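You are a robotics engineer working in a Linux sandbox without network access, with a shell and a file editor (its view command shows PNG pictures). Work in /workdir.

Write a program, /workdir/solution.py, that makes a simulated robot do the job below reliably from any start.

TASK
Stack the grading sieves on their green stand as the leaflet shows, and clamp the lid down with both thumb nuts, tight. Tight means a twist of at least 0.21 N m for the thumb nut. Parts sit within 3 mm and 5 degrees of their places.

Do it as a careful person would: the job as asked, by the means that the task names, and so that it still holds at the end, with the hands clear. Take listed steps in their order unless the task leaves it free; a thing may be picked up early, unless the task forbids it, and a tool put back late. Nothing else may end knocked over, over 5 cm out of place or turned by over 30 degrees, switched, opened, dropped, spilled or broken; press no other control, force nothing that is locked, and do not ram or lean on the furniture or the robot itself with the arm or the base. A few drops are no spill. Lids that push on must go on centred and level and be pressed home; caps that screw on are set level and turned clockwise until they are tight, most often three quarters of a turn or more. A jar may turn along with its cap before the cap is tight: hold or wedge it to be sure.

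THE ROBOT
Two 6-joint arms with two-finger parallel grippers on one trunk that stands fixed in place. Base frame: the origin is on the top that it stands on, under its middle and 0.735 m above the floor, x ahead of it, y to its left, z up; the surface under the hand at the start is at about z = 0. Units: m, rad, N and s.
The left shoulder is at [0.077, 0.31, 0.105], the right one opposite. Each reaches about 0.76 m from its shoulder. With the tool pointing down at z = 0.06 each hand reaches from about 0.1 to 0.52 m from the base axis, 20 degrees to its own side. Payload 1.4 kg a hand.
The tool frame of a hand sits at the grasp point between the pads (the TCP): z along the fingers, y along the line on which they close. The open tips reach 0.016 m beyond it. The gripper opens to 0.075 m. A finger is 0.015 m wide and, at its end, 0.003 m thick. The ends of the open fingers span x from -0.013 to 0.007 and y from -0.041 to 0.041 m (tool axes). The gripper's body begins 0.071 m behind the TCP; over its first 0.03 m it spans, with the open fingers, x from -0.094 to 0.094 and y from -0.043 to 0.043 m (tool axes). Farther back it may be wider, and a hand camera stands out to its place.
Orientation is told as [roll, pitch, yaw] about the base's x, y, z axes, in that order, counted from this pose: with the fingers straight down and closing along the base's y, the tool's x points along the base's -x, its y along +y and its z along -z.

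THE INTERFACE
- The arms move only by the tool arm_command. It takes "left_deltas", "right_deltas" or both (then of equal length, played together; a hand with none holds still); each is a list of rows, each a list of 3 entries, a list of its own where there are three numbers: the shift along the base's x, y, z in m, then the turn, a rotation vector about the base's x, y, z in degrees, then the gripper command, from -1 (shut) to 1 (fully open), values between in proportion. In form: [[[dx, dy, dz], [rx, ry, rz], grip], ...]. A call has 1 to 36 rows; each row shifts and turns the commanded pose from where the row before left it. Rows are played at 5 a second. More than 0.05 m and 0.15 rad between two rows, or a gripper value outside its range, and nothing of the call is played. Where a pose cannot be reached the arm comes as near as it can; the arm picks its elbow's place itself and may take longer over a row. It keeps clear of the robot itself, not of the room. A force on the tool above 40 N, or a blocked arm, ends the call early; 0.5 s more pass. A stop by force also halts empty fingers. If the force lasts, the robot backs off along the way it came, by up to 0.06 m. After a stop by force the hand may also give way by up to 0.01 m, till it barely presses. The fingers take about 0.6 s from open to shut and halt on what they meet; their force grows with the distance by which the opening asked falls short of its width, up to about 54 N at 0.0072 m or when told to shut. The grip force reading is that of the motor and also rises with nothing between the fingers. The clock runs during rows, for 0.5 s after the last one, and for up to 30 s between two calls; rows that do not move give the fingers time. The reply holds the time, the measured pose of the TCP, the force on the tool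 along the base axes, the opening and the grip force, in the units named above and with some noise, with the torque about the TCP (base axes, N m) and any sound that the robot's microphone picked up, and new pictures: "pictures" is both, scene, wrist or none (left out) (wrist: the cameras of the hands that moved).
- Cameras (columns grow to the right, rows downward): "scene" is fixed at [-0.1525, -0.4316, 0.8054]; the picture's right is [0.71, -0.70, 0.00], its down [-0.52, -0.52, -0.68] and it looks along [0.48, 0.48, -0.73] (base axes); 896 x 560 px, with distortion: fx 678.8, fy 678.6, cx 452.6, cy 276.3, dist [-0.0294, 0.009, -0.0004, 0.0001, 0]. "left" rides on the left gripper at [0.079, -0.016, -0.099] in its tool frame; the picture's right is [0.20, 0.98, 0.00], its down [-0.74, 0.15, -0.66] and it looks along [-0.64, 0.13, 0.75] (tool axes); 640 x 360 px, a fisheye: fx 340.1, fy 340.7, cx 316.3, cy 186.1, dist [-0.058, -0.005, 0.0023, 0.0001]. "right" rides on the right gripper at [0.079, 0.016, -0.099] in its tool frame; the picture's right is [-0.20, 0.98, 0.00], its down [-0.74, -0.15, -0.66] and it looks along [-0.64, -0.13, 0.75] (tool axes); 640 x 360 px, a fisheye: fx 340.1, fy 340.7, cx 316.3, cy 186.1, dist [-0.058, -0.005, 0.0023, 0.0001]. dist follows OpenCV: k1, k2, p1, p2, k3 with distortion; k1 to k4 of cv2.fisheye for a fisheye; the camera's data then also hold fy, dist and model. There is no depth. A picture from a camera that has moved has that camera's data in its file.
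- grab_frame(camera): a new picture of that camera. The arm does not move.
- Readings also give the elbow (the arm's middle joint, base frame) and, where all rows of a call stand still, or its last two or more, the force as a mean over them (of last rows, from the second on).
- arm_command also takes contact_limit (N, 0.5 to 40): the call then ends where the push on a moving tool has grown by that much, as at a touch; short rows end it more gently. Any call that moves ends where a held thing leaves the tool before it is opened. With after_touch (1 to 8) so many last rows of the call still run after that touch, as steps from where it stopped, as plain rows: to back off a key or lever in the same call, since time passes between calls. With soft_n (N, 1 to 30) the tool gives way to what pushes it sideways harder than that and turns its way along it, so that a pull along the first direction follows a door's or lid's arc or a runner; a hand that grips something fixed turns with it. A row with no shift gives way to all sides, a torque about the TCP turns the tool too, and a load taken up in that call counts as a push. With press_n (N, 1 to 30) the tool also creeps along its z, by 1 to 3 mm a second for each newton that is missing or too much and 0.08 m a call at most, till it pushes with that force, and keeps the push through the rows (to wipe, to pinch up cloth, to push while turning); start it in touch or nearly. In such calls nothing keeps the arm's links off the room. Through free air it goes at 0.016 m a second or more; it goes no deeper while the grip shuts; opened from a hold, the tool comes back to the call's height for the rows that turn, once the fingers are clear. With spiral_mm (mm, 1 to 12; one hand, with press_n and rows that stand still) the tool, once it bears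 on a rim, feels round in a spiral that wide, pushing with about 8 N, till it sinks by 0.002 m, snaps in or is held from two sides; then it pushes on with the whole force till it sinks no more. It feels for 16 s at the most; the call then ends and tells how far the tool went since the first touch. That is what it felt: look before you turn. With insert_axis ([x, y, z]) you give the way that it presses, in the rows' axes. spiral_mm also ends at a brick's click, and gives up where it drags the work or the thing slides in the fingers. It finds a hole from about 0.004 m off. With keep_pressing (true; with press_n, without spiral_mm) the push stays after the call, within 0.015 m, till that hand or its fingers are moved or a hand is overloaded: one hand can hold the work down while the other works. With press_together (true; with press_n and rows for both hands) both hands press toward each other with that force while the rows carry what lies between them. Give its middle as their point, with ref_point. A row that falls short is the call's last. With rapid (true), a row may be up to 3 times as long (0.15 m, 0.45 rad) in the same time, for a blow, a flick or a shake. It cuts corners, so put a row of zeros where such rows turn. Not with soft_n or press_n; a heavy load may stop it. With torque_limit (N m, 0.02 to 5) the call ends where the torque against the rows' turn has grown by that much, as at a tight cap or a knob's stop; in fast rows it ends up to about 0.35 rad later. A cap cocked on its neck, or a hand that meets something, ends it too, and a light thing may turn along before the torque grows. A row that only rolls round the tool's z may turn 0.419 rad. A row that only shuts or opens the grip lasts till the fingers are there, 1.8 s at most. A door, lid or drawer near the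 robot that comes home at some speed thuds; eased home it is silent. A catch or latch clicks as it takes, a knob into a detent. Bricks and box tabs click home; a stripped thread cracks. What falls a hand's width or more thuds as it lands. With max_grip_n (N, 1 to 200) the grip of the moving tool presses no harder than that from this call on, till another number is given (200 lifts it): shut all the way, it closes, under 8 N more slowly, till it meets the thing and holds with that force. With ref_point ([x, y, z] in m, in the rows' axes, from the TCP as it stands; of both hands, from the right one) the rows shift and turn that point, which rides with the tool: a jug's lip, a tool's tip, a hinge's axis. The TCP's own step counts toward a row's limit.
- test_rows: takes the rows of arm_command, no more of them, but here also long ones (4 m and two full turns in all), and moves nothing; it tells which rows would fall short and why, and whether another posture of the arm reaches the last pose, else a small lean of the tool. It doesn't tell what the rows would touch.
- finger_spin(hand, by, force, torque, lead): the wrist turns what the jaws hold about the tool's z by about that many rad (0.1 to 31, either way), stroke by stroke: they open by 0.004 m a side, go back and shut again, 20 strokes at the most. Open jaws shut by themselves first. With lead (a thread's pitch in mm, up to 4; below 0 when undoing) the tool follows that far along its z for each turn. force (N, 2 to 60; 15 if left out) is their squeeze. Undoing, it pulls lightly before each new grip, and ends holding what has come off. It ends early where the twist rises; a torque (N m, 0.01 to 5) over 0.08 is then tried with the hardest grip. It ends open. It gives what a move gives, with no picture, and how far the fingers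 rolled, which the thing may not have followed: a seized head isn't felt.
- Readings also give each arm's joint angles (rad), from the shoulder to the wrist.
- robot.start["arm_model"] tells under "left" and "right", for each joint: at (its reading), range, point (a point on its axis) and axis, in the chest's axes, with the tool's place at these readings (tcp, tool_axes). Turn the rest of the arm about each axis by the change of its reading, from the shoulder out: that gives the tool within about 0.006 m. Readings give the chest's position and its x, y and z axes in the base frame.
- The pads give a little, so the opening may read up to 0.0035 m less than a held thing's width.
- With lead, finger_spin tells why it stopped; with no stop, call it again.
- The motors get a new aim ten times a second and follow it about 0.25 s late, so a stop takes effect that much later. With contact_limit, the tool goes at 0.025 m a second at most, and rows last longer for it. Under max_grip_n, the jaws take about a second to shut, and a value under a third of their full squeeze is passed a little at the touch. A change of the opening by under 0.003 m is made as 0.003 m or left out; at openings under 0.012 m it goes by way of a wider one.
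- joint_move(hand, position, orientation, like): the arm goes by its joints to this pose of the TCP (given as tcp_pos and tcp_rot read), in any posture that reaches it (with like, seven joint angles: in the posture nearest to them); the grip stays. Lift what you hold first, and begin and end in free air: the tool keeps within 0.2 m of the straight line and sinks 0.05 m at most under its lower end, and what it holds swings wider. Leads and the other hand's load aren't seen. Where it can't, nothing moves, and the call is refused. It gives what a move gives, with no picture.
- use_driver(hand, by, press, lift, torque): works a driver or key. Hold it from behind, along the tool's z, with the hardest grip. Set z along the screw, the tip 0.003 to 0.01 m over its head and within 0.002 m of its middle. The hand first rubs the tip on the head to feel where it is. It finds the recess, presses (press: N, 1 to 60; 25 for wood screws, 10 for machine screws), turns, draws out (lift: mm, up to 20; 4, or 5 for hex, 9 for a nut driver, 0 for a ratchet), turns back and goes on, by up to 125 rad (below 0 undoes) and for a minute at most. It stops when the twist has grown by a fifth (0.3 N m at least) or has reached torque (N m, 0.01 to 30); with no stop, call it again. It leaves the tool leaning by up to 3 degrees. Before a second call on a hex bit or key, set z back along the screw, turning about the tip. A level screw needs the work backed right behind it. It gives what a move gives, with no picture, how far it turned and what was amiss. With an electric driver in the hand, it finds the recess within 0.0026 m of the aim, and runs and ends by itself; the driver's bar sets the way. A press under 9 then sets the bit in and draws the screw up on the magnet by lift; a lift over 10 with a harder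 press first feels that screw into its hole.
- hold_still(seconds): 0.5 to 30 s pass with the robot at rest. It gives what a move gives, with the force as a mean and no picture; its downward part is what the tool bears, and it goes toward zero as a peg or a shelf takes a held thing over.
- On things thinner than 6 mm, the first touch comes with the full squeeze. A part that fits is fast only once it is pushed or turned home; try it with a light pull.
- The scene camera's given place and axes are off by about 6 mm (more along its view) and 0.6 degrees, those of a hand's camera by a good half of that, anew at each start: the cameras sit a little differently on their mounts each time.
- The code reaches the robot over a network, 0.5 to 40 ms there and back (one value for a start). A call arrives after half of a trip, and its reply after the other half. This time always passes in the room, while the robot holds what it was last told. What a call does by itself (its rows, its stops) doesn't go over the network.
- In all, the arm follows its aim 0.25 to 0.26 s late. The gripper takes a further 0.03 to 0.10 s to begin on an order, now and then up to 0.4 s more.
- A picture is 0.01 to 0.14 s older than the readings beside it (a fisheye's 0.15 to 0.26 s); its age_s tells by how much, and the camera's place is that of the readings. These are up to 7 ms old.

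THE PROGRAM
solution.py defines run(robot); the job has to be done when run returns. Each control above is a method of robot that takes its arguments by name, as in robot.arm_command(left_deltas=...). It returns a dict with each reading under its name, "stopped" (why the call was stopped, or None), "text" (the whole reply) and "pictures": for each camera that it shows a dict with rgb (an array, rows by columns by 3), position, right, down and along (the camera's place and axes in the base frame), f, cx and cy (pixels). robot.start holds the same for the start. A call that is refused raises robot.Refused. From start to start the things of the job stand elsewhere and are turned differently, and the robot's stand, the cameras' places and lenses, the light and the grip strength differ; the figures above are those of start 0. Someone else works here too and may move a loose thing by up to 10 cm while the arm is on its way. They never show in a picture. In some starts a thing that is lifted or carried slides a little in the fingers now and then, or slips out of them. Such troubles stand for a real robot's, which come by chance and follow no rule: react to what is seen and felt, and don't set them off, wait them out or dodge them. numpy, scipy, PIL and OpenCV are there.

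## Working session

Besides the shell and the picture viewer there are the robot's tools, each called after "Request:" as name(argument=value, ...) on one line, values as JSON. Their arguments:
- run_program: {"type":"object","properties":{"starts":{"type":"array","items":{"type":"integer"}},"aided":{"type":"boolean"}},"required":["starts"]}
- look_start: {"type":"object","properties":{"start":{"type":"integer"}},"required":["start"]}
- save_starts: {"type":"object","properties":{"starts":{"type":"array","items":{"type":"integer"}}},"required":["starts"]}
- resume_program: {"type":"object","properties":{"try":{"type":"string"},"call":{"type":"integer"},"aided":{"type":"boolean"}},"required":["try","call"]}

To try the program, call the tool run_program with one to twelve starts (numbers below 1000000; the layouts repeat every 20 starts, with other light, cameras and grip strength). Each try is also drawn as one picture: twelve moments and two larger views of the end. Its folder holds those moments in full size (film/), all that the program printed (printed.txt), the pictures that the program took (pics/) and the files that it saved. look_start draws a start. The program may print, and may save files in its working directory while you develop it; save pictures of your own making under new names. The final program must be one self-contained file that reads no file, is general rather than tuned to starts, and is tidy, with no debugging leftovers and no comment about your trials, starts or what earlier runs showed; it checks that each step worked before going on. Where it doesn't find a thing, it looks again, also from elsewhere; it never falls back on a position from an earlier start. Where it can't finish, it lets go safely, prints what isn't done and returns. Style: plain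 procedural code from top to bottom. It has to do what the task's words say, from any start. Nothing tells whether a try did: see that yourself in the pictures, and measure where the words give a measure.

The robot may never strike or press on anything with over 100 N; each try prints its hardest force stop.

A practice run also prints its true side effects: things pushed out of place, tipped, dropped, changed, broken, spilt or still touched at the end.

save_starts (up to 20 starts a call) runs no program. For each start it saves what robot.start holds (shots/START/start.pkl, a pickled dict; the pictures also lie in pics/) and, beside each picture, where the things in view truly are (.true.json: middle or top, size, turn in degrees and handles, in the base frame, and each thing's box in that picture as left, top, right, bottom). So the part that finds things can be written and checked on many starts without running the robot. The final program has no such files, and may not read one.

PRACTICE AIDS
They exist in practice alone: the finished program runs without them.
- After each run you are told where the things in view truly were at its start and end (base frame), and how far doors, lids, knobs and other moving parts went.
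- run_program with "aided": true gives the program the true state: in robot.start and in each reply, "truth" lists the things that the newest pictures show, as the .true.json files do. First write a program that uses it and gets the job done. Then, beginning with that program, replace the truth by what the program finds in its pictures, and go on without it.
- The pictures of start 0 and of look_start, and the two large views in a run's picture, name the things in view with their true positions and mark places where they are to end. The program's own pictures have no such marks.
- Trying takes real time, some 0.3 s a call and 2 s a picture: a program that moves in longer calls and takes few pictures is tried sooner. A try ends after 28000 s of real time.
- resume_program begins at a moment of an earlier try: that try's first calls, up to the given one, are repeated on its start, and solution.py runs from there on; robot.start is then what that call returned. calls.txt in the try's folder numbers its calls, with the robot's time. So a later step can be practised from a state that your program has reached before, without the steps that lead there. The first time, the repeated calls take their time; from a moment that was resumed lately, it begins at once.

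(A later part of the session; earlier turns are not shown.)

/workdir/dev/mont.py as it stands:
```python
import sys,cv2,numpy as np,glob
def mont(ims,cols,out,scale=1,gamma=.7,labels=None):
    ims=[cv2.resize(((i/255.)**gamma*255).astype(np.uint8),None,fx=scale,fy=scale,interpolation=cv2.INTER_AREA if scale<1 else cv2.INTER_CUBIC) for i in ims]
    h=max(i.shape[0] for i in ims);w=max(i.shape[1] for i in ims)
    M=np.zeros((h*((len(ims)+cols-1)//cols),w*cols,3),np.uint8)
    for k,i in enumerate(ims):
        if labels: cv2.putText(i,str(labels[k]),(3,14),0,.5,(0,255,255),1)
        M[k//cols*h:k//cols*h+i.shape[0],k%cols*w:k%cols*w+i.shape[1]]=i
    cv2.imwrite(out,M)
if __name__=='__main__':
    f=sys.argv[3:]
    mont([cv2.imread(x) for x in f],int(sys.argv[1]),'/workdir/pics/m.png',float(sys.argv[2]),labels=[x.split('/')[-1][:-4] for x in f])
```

Request:
resume_program(try="008_start0", call=215, aided=true)

```text
start 0: the program ran to its end; ended at 289 s after 58 calls; force stops 0; side effects: sieve nut1 is still touched; picture: runs/009_start0/film.png
truly, at the start (base frame, m): catch pan middle [0.281, -0.074, 0.03], turned -90.0 degrees; fine sieve middle [0.303, 0.426, 0.03], turned 32.0 degrees; medium sieve middle [0.337, -0.286, 0.03], turned 20.0 degrees; coarse sieve middle [0.281, 0.266, 0.03], turned -90.0 degrees; clamp lid middle [0.441, -0.109, 0.03], turned -78.0 degrees; thumb nut middle [0.488, 0.386, 0.018], turned 18.0 degrees; thumb nut middle [0.389, 0.248, 0.018], turned -149.0 degrees; sieve work board middle [0.351, 0.096, 0.005], turned -90.0 degrees; sieve stand middle [0.391, 0.096, 0.101], turned -90.0 degrees; sieve leaflet middle [0.626, 0.029, 0.133], turned -89.0 degrees
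truly, at the end (base frame, m): catch pan middle [0.392, 0.096, 0.048], turned -103.0 degrees; fine sieve middle [0.393, 0.096, 0.082], turned -58.0 degrees; medium sieve middle [0.392, 0.096, 0.116], turned 42.0 degrees; coarse sieve middle [0.392, 0.096, 0.15], turned -151.0 degrees; clamp lid middle [0.391, 0.095, 0.183], turned -89.0 degrees; thumb nut middle [0.488, 0.386, 0.018], turned 18.0 degrees; thumb nut middle [0.393, 0.166, 0.203], turned -139.0 degrees; sieve stand middle [0.391, 0.096, 0.101], turned -90.0 degrees; sieve work board middle [0.351, 0.096, 0.005], turned -90.0 degrees; sieve leaflet middle [0.626, 0.029, 0.133], turned -89.0 degrees
 TRUE thumb nut [0.488, 0.386, 0.018] yaw 18.0 tilt 0 [0.009, 0.027]
   TRUE thumb nut [0.389, 0.248, 0.065] yaw -149.0 tilt 1 [0.056, 0.074]
   look5 c170 l ok d [-1.2 -1.1  0.3] [ 0.3 -0.  -0.1] sd [0.4 0.2 0.2] board:55/0.95 rods:35/0.63 medium:4/0.25 coarse:6/0.50 lid:180/0.80 nut1:41/0.95 | nut1 [360.5 164.4 213.1] tilt 0.5
      inhand [0.0091 0.0003 0.0189]
   TRUE thumb nut [0.488, 0.386, 0.018] yaw 18.0 tilt 0 [0.009, 0.027]
   TRUE thumb nut [0.361, 0.164, 0.223] yaw -140.0 tilt 1 [0.213, 0.232]
   look6 c172 l ok d [-0.6 -1.   0.3] [-0.1 -0.  -0. ] sd [0.3 0.1 0.2] board:50/0.96 rods:23/0.61 coarse:1/0.00 lid:144/0.74 nut1:41/0.88 | nut1 [388.8 164.9 203.4] tilt 0.5
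      inhand [0.0092 0.0003 0.0187]
   look7 c176 l ok d [0.  0.7 0.2] [ 0. -0.  0.] sd [0.3 0.1 0.2] board:50/0.96 rods:25/0.72 coarse:2/0.50 lid:148/0.76 nut1:41/0.88 | nut1 [390.9 166.5 196.9] tilt 0.2
      inhand [0.0093 0.0002 0.0186]
   look8 c182 l ok d [0.  0.5 0. ] [-0.   0.1  0. ] sd [0.3 0.1 0.2] board:50/0.96 rods:25/0.48 coarse:2/0.00 lid:150/0.81 nut1:40/0.88 | nut1 [390.9 166.2 195.9] tilt 0.2
      inhand [0.0093 0.0002 0.0186]
hover c182 p [388.4 164.9 216.5] lag [ 1.   0.4 -4.3] [ 0.3  0.6 -0.3] F [-0.2, 0.4, -1.7] T [0.0, 0.01, 0.0] open 0.0285 54.0
   TRUE thumb nut [0.488, 0.386, 0.018] yaw 18.0 tilt 0 [0.009, 0.027]
   TRUE thumb nut [0.392, 0.166, 0.205] yaw -139.0 tilt 1 [0.196, 0.214]
0 c183 p [389.3 164.6 215.6] lag [ 1.9  0.1 -2.2] [ 0.3  0.5 -0.2] F [0.7, -0.7, -0.2] T [0.02, 0.04, 0.01] open 0.0285 54.0
1 c184 p [388.9 164.  214.3] lag [ 1.5 -0.5 -0.5] [ 0.2  0.3 -0.4] F [1.2, 0.1, 1.5] T [0.02, 0.1, -0.07] open 0.0285 53.8
2 c185 p [388.7 164.2 214. ] lag [ 1.3 -0.4  2.3] [-0.2 -0.  -0.1] F [-1.5, 0.7, -0.2] T [-0.01, -0.01, 0.01] open 0.0285 53.9
3 c186 p [388.9 164.6 214. ] lag [1.5 0.  5.3] [-0.1 -0.1  0. ] F [0.0, -0.6, 4.0] T [0.04, 0.12, -0.01] open 0.0285 53.7
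4 c187 p [388.7 164.6 213.7] lag [1.2 0.  8.2] [-0.5 -0.7 -0. ] F [0.3, 0.3, 4.3] T [0.03, 0.1, -0.04] open 0.0285 53.5
5 c188 p [388.6 164.5 213.6] lag [ 1.1 -0.1 11.1] [-0.6 -1.   0. ] F [0.6, 0.1, 5.5] T [-0.01, 0.12, -0.02] open 0.0285 53.4
   look9 c189 l ok d [0.2 0.2 0.4] [-0.  -0.1 -0. ] sd [0.3 0.1 0.2] board:49/0.96 rods:25/0.80 coarse:2/0.50 lid:150/0.75 nut1:41/0.88 | nut1 [392.  165.7 193.5] tilt 2.1
      inhand [0.0092 0.0002 0.0187]
   TRUE thumb nut [0.488, 0.386, 0.018] yaw 18.0 tilt 0 [0.009, 0.027]
   TRUE thumb nut [0.393, 0.166, 0.203] yaw -139.0 tilt 3 [0.193, 0.213]
```

```bash
cd /workdir; cat runs/009*/printed.txt | cut -c1-230 | head -28; python3 dev/mont.py 2 0.9 runs/009_start0/look00{1,3,4,6,8,9}.jpg
```

```text
   look0 c150 l ok d [-0.4  1.1 -0.4] [-0.1 -0.2 -0. ] sd [0.2 0.1 0.2] board:67/0.97 rods:53/0.72 medium:11/0.18 coarse:19/0.21 lid:200/0.82
   TRUE clamp lid [0.391, 0.095, 0.183] yaw -89.0 tilt 0 [0.163, 0.204]
[0.389 0.248 0.009]
0.8270897368552315 10
   look1 c153 l ok d [0.7 0.3 0.5] [0.2 0.  0.2] sd [0.4 0.1 0.1] board:54/0.94 plate:26/0.38 seat:6/0.83 rods:40/1.00 pan:14/0.64 fine:30/0.90 medium:25/0.84 coarse:20/0.75 lid:5/0.60 nut1:66/0.91 | nut1 [388.6 247.6   9. ] tilt 
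   look2 c160 l ok d [ 0.  -0.1 -0.3] [-0.1  0.1  0.1] sd [0.4 0.1 0.1] board:49/0.78 plate:33/0.06 seat:11/1.00 rods:28/1.00 pan:19/0.68 fine:25/0.92 medium:21/0.76 coarse:2/0.00 nut1:65/0.86 | nut1 [389.3 248.1   9. ] tilt 0.0
at grasp c163 p [386.6 247.5  30.1] lag [ 2.2 -1.4  2.1] [-0.3 -0.2 -0.4] F [-0.1, -0.9, 0.3] T [0.01, -0.01, -0.01] open 0.0498 0.1
   look3 c164 l ok d [-0.3 -1.1  0.2] [ 0.   0.  -0.1] sd [0.4 0.1 0.1] board:46/0.78 plate:36/0.28 seat:11/1.00 rods:24/1.00 pan:19/0.74 fine:24/0.96 medium:13/0.62 nut1:62/0.84 | nut1 [389.2 248.1   9. ] tilt 0.0
shut c165 p [386.  247.2  29.5] lag [ 2.  -0.6  1.2] [-0.2 -0.1 -0. ] F [0.3, -0.1, 0.2] T [0.01, 0.04, 0.04] open 0.0285 53.9
   TRUE thumb nut [0.488, 0.386, 0.018] yaw 18.0 tilt 0 [0.009, 0.027]
   TRUE thumb nut [0.389, 0.248, 0.018] yaw -149.0 tilt 0 [0.009, 0.027]
lifted c166 p [385.9 246.6  76.6] lag [-0.2 -0.9 -3.7] [ 0.3  1.  -0. ] F [-3.7, 1.1, -2.9] T [-0.01, -0.08, 0.04] open 0.0285 53.6
   look4 c168 l ok d [-0.2 -0.6 -0.4] [-0.  -0.  -0.1] sd [0.3 0.1 0.1] board:48/0.92 plate:27/0.37 seat:7/0.86 rods:38/0.97 pan:16/0.62 fine:30/0.83 medium:25/0.80 coarse:20/0.65 lid:4/0.75 nut1:41/0.98 | nut1 [389.1 248.   55.5]
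      inhand [0.0085 0.0004 0.0195]
   TRUE thumb nut [0.488, 0.386, 0.018] yaw 18.0 tilt 0 [0.009, 0.027]
   TRUE thumb nut [0.389, 0.248, 0.065] yaw -149.0 tilt 1 [0.056, 0.074]
   look5 c170 l ok d [-1.2 -1.1  0.3] [ 0.3 -0.  -0.1] sd [0.4 0.2 0.2] board:55/0.95 rods:35/0.63 medium:4/0.25 coarse:6/0.50 lid:180/0.80 nut1:41/0.95 | nut1 [360.5 164.4 213.1] tilt 0.5
      inhand [0.0091 0.0003 0.0189]
   TRUE thumb nut [0.488, 0.386, 0.018] yaw 18.0 tilt 0 [0.009, 0.027]
   TRUE thumb nut [0.361, 0.164, 0.223] yaw -140.0 tilt 1 [0.213, 0.232]
   look6 c172 l ok d [-0.6 -1.   0.3] [-0.1 -0.  -0. ] sd [0.3 0.1 0.2] board:50/0.96 rods:23/0.61 coarse:1/0.00 lid:144/0.74 nut1:41/0.88 | nut1 [388.8 164.9 203.4] tilt 0.5
      inhand [0.0092 0.0003 0.0187]
   look7 c176 l ok d [0.  0.7 0.2] [ 0. -0.  0.] sd [0.3 0.1 0.2] board:50/0.96 rods:25/0.72 coarse:2/0.50 lid:148/0.76 nut1:41/0.88 | nut1 [390.9 166.5 196.9] tilt 0.2
      inhand [0.0093 0.0002 0.0186]
   look8 c182 l ok d [0.  0.5 0. ] [-0.   0.1  0. ] sd [0.3 0.1 0.2] board:50/0.96 rods:25/0.48 coarse:2/0.00 lid:150/0.81 nut1:40/0.88 | nut1 [390.9 166.2 195.9] tilt 0.2
      inhand [0.0093 0.0002 0.0186]
hover c182 p [388.4 164.9 216.5] lag [ 1.   0.4 -4.3] [ 0.3  0.6 -0.3] F [-0.2, 0.4, -1.7] T [0.0, 0.01, 0.0] open 0.0285 54.0
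   TRUE thumb nut [0.488, 0.386, 0.018] yaw 18.0 tilt 0 [0.009, 0.027]
```

View /workdir/pics/m.png

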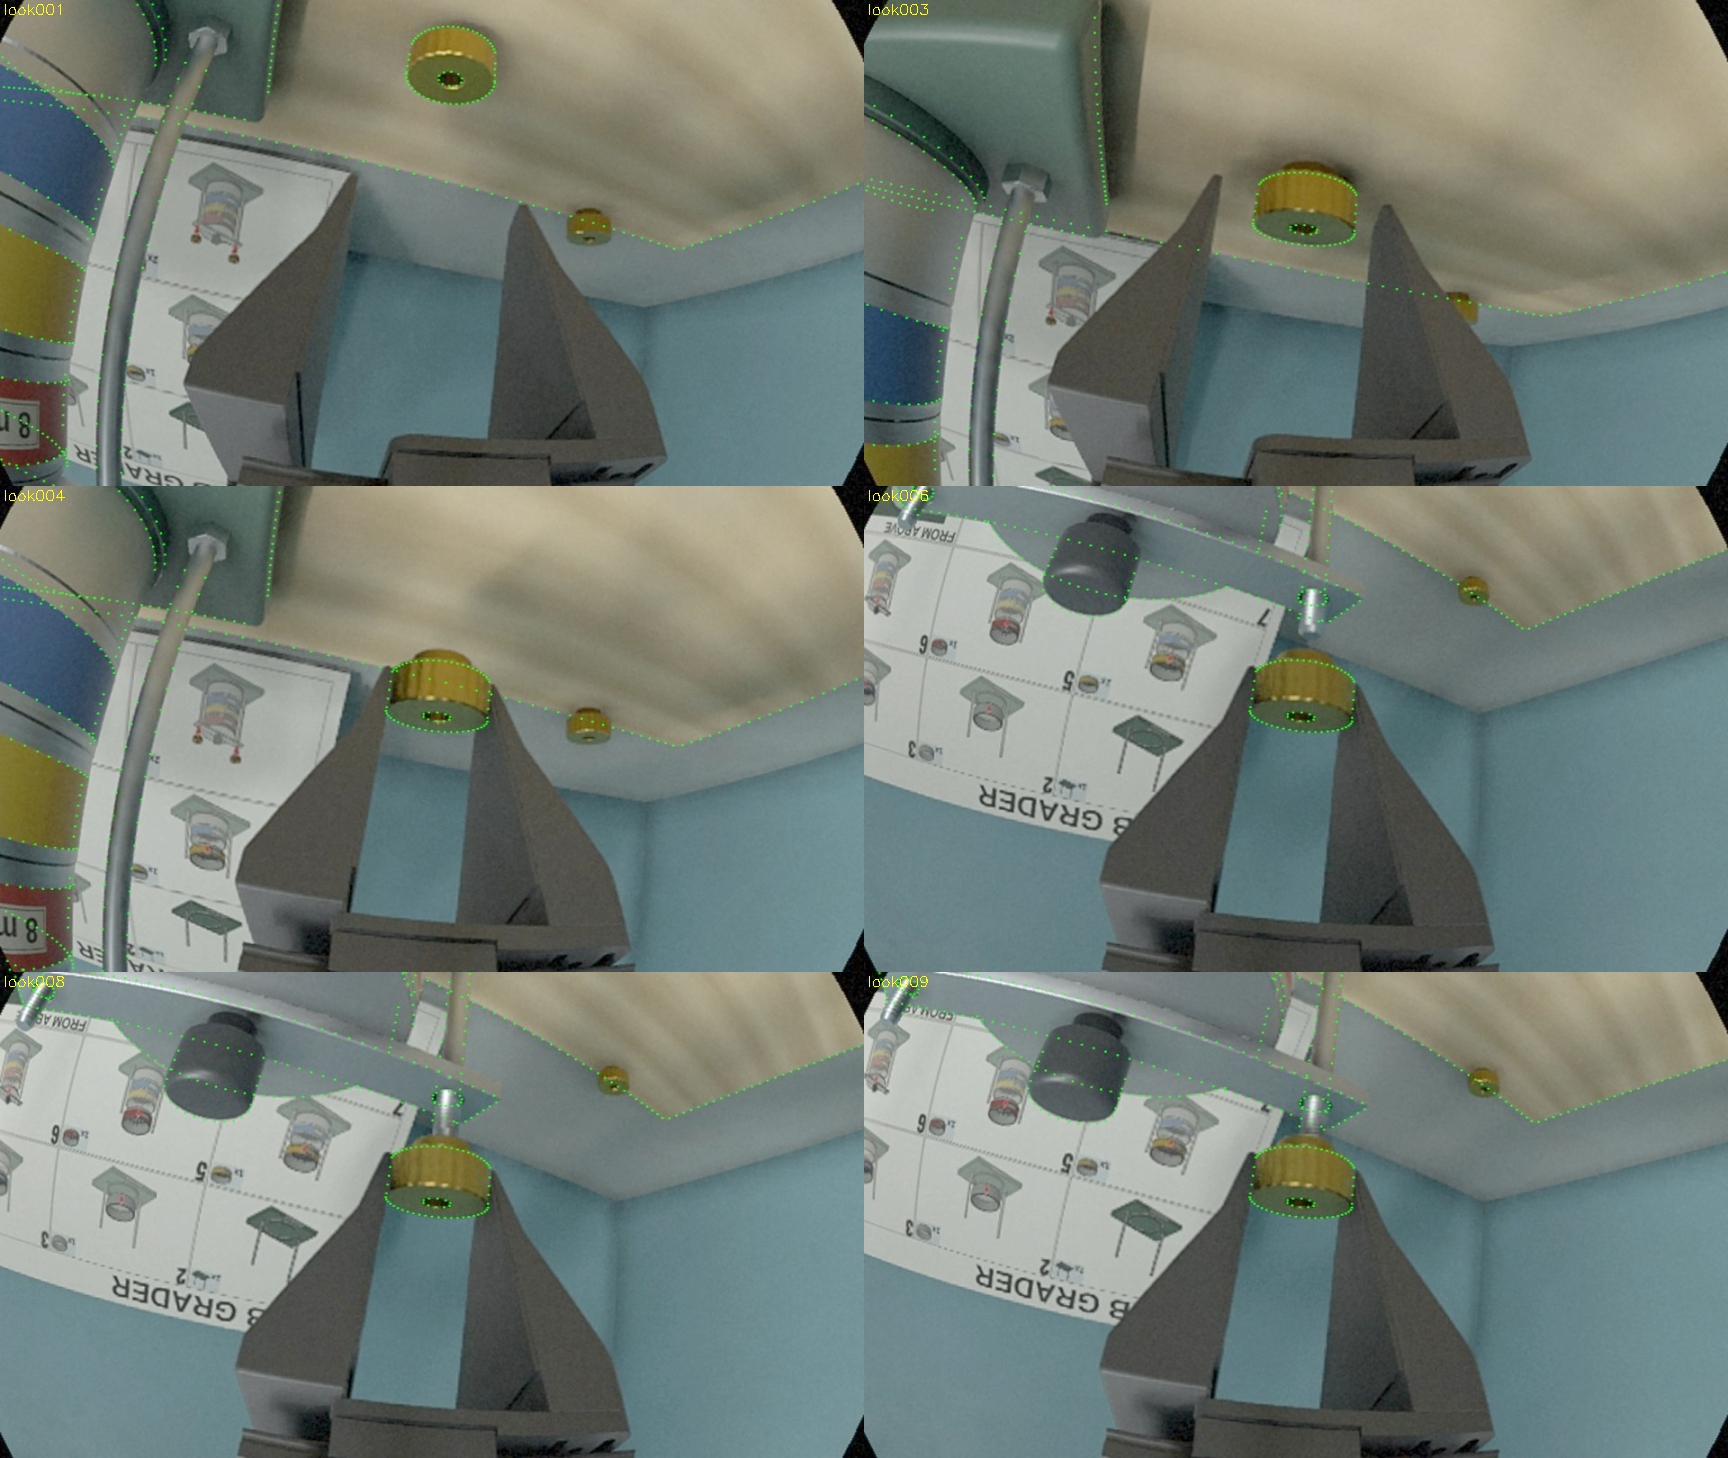

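```bash
cd /workdir/dev; ls -la; wc -l *.py; cat mk.sh; cat p1_head.py
```

```text
total 33332
drwxr-xr-x 2 agent agent     4096 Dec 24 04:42 .
drwxr-xr-x 8 agent agent     4096 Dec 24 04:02 ..
-rw-r--r-- 1 agent agent     2651 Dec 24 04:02 base.py
-rw-r--r-- 1 agent agent     2630 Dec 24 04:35 bundle.py
-rw-r--r-- 1 agent agent     1648 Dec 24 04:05 cam.py
-rw-r--r-- 1 agent agent 17664165 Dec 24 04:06 cams0.pkl
-rw-r--r-- 1 agent agent 16280389 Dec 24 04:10 cams1.pkl
-rw-r--r-- 1 agent agent      246 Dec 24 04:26 crop.py
-rw-r--r-- 1 agent agent     4193 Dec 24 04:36 dbg.py
-rw-r--r-- 1 agent agent     2753 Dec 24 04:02 devlib.py
-rw-r--r-- 1 agent agent     1476 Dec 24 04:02 e1.py
-rw-r--r-- 1 agent agent     1139 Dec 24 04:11 e2.py
-rw-r--r-- 1 agent agent     2335 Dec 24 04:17 e3.py
-rw-r--r-- 1 agent agent     2406 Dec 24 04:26 e4.py
-rw-r--r-- 1 agent agent     1910 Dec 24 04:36 e5.py
-rw-r--r-- 1 agent agent     2178 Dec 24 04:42 e6.py
-rw-r--r-- 1 agent agent     4520 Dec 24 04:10 fit0.py
-rw-r--r-- 1 agent agent     1467 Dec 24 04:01 kin0.py
-rwxr-xr-x 1 agent agent       93 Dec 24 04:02 mk.sh
-rw-r--r-- 1 agent agent      756 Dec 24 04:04 mont.py
-rw-r--r-- 1 agent agent     1077 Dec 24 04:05 off.py
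-rw-r--r-- 1 agent agent      751 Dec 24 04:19 ol.py
-rw-r--r-- 1 agent agent     7677 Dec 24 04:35 p1_head.py
-rw-r--r-- 1 agent agent    20178 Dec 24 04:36 p2_vision.py
-rw-r--r-- 1 agent agent    11087 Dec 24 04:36 p3_motion.py
-rw-r--r-- 1 agent agent     3686 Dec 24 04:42 p5_task.py
-rw-r--r-- 1 agent agent      442 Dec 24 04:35 replay.py
-rw-r--r-- 1 agent agent      877 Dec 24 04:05 t1.py
-rw-r--r-- 1 agent agent     1278 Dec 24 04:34 t10.py
-rw-r--r-- 1 agent agent      738 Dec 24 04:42 t11.py
-rw-r--r-- 1 agent agent     1213 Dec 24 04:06 t2.py
-rw-r--r-- 1 agent agent      733 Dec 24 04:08 t3.py
-rw-r--r-- 1 agent agent      982 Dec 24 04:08 t4.py
-rw-r--r-- 1 agent agent     2128 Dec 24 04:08 t5.py
-rw-r--r-- 1 agent agent     2337 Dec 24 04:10 t6.py
-rw-r--r-- 1 agent agent     1201 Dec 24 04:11 t7.py
-rw-r--r-- 1 agent agent      968 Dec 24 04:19 t8.py
-rw-r--r-- 1 agent agent     1958 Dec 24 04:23 t9.py
   89 base.py
   40 bundle.py
   40 cam.py
    7 crop.py
   59 dbg.py
   45 devlib.py
   36 e1.py
   26 e2.py
   45 e3.py
   50 e4.py
   31 e5.py
   35 e6.py
   75 fit0.py
   38 kin0.py
   12 mont.py
   22 off.py
   16 ol.py
  217 p1_head.py
  389 p2_vision.py
  235 p3_motion.py
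   80 p5_task.py
   10 replay.py
   15 t1.py
   19 t10.py
   13 t11.py
   18 t2.py
   13 t3.py
   13 t4.py
   38 t5.py
   34 t6.py
   18 t7.py
   12 t8.py
   36 t9.py
 1826 total
#!/bin/bash
cd /workdir/dev; cat "$@" > ../solution.py; python3 -m py_compile ../solution.py
"""Stacks the herb grader (pan, fine, medium, coarse sieve, lid) and clamps it with both thumb nuts.

The motors' readings are some degrees and millimetres off the hands' true poses. Every wrist picture is therefore
fitted with a model of the work place, and what that reveals is used to correct the next moves.
Units are m, rad, N and s unless a name or text says degrees. A pose is a pair (position, rotation matrix).
"""
import cv2
import numpy as np
from scipy.linalg import block_diag
from scipy.ndimage import gaussian_filter1d, maximum_filter1d
from scipy.optimize import least_squares
from scipy.spatial.transform import Rotation

UP = np.array([0.0, 0.0, 1.0])
DOWN_POSE = np.diag([-1.0, 1.0, -1.0])
SIDE = {"left": 1.0, "right": -1.0}
Q_LOW = np.array([-2.58, -1.536, 0.035, -1.536, -1.536, -2.059])
Q_HIGH = np.array([2.58, 2.059, 3.054, 1.536, 1.536, 2.059])

# Sizes of the parts; heights are above the table.
BOARD_HALF, BOARD_TOP = (0.15, 0.3995), 0.009
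PLATE_HALF, PLATE_LOW, PLATE_TOP, PLATE_ROUND = (0.0612, 0.0888), 0.012, 0.0262, 0.002
SEAT_INNER, SEAT_OUTER, SEAT_FLOOR, SEAT_TOP = 0.0474, 0.0539, 0.027, 0.033
ROD_OFFSET, ROD_RADIUS, ROD_TOP = 0.0701, 0.0038, 0.1935
RIM_RADIUS, WALL_RADIUS, MOUTH_RADIUS, SIEVE_HEIGHT, SIEVE_PITCH = 0.0504, 0.049, 0.0471, 0.042, 0.034
SHOULDER, BAND_LOW, BAND_HIGH, BEAD_LOW, BEAD = 0.0077, 0.014, 0.0365, 0.0408, 0.0018
LID_DISC, BAR_TOP, KNOB_TOP = 0.0102, 0.016, 0.041
BAR_HALF, HOLE_RADIUS, KNOB_RADIUS = (0.083, 0.0115), 0.0047, 0.0125
NUT_RADIUS, NUT_HEIGHT, HUB_RADIUS, HUB_HEIGHT, BORE_RADIUS = 0.0148, 0.018, 0.008, 0.007, 0.004
LEAFLET_HALF, LEAFLET_TOP, LEAFLET_LEAN = 0.21, 0.265, 0.095
ORDER = ("pan", "fine", "medium", "coarse")

state = {}
world = {}
chance = np.random.default_rng(0)


class GiveUp(Exception):
    """A step that cannot be finished."""


# ---------------------------------------------------------------- geometry and the arm

def unit(v):
    return v / (np.linalg.norm(v, axis=-1, keepdims=True) + 1e-12)


def rot(v):
    return cv2.Rodrigues(np.asarray(v, float).reshape(3, 1))[0]


def rotvec(R):
    return Rotation.from_matrix(R).as_rotvec()


def rx(a):
    c, s = np.cos(a), np.sin(a)
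    return np.array([[1, 0, 0], [0, c, -s], [0, s, c]])


def ry(a):
    c, s = np.cos(a), np.sin(a)
    return np.array([[c, 0, s], [0, 1, 0], [-s, 0, c]])


def rz(a):
    c, s = np.cos(a), np.sin(a)
    return np.array([[c, -s, 0], [s, c, 0], [0, 0, 1]])


def at_height(p, z):
    return np.array([p[0], p[1], z])


def compose(a, b):
    return a[0] + a[1] @ b[0], a[1] @ b[1]


def invert(a):
    return -a[1].T @ a[0], a[1].T


def shifted(pose, v):
    return pose[0] + v, pose[1]


def nudged(pose, x):
    """The pose shifted by x[:3] and turned about its own origin by x[3:6]."""
    return pose[0] + x[:3], rot(x[3:6]) @ pose[1]


def difference(a, b):
    """The nudge that takes pose b to pose a."""
    return np.r_[a[0] - b[0], rotvec(a[1] @ b[1].T)]


def tilt_of(R):
    """Degrees between a part's axis and the vertical."""
    return np.degrees(np.arccos(np.clip(R[2, 2], -1, 1)))


def tool_rot(yaw, lean=0.0, roll=0.0):
    """Tool axes for degrees of yaw, of lean about the closing line (fingertips ahead) and of roll to the side."""
    return rz(np.radians(yaw)) @ ry(-np.radians(lean)) @ rx(np.radians(roll)) @ DOWN_POSE


def arm_foot(hand):
    return np.array([0.06, 0.3 * SIDE[hand], 0.0])


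def bearing(hand, p):
    """Degrees at which the point lies as seen from the arm's foot."""
    d = p[:2] - arm_foot(hand)[:2]
    return np.degrees(np.arctan2(d[1], d[0]))


def arm_chain(hand, q):
    """A point on each joint's axis, the axes, and the tool's pose."""
    R = rz(q[0])
    across = R[:, 1]
    shoulder = arm_foot(hand) + R @ [0.02, 0, 0.105]
    R = R @ ry(q[1])
    elbow = shoulder + R @ [0, 0, 0.264]
    R = R @ ry(q[2] - np.pi / 2)
    bend = elbow + R @ [0.245, 0, 0.06]
    R = R @ ry(q[3] - np.pi / 2)
    wrist = bend + R @ [0, 0, -0.074]
    R2 = R @ rx(q[4]) @ rz(q[5])
    points = np.array([arm_foot(hand), shoulder, elbow, bend, wrist, wrist])
    axes = np.array([UP, across, across, across, R[:, 0], R2[:, 2]])
    return points, axes, (wrist + R2 @ [-0.044, 0, -0.1663], R2 @ DOWN_POSE)


def tool_pose(hand, q):
    return arm_chain(hand, q)[2]


def joints_for(hand, pose):
    """Joint angles for the pose; a pose beyond the stretched arm gives angles outside the joints' ranges."""
    p, R = pose
    wrist = p - R @ [0.044, 0, 0.1663] - arm_foot(hand)
    q0 = np.arctan2(wrist[1], wrist[0])
    M = rz(-q0) @ R @ DOWN_POSE
    pitch = np.arctan2(M[0, 2], M[2, 2])
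    r = np.hypot(wrist[0], wrist[1]) + 0.074 * np.sin(pitch) - 0.02
    h = wrist[2] + 0.074 * np.cos(pitch) - 0.105
    upper, fore = 0.264, np.hypot(0.245, 0.06)
    c = (r * r + h * h - upper ** 2 - fore ** 2) / (2 * upper * fore)
    bend = np.arccos(np.clip(c, -1, 1))
    q1 = np.arctan2(r, h) - np.arctan2(fore * np.sin(bend), upper + fore * np.cos(bend))
    q2 = bend + np.arctan2(0.06, 0.245) if c < 0.97 else -1.0
    return np.array([q0, q1, q2, pitch + np.pi - q1 - q2, -np.arcsin(np.clip(M[1, 2], -1, 1)),
                     np.arctan2(M[1, 0], M[1, 1])])


def joint_room(q):
    return float(min((q - Q_LOW).min(), (Q_HIGH - q).min()))


def read_pose(hand):
    a = state["reading"][hand + "_tcp_rot"]
    return np.array(state["reading"][hand + "_tcp_pos"], float), rz(a[2]) @ ry(a[1]) @ rx(a[0]) @ DOWN_POSE


def opening(hand):
    return max(state["reading"][hand + "_opening"], 0.0)


# ---------------------------------------------------------------- how far a hand is off its readings

def error_basis(hand, pose):
    """Joint angles, and how errors in the joints, the tool and the base would show at this read pose."""
    q = joints_for(hand, pose)
    points, axes, _ = arm_chain(hand, np.clip(q, Q_LOW, Q_HIGH))
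    joints = np.vstack([np.cross(axes, pose[0] - points).T, axes.T])
    tool = np.kron(np.diag([0.004, 0.05]), pose[1])
    base = np.diag([0.008, 0.008, 0.003, 0.008, 0.008, 0.012])
    return q, joints, np.hstack([joints * 0.012, tool, base]), state["looks"]


def error_kernel(a, b):
    dq = a[0] - b[0]
    K = a[2] @ b[2].T + (a[1] * (0.012 ** 2 * np.exp(-0.5 * (dq / 0.7) ** 2))) @ b[1].T
    local = np.exp(-0.5 * (dq @ dq) / 0.4 ** 2) + 0.4 * np.exp(-abs(a[3] - b[3]) / 3.0)
    return K + np.diag([0.0012 ** 2] * 3 + [0.004 ** 2] * 3) * local


def note_error(hand, basis, L, y):
    """Adds what a picture told of the hand's error e, in the form y = L e + noise of size one."""
    seen = state["errors"][hand] = state["errors"][hand][-23:] + [(basis, L, y)]
    K = np.block([[La @ error_kernel(a, b) @ Lb.T for b, Lb, _ in seen] for a, La, _ in seen])
    inverse = np.linalg.inv(K + np.eye(len(K)))
    state["solved"][hand] = inverse, inverse @ np.concatenate([s[2] for s in seen])
    state["offset"][hand] = compose(invert(true_pose(hand)), read_pose(hand))


def hand_error(hand, pose):
    """Mean and covariance of the nudge from this read pose to the true one (a Gaussian process)."""
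    a = error_basis(hand, pose)
    if not state["errors"][hand]:
        return np.zeros(6), error_kernel(a, a)
    inverse, weights = state["solved"][hand]
    k = np.hstack([error_kernel(a, b) @ L.T for b, L, _ in state["errors"][hand]])
    return k @ weights, error_kernel(a, a) - k @ inverse @ k.T


def true_pose(hand):
    pose = read_pose(hand)
    return nudged(pose, hand_error(hand, pose)[0])


def as_read(hand, pose):
    """What the motors read when the tool truly has this pose."""
    guess = pose
    for _ in range(2):
        guess = nudged(pose, -hand_error(hand, guess)[0])
    return guess
```

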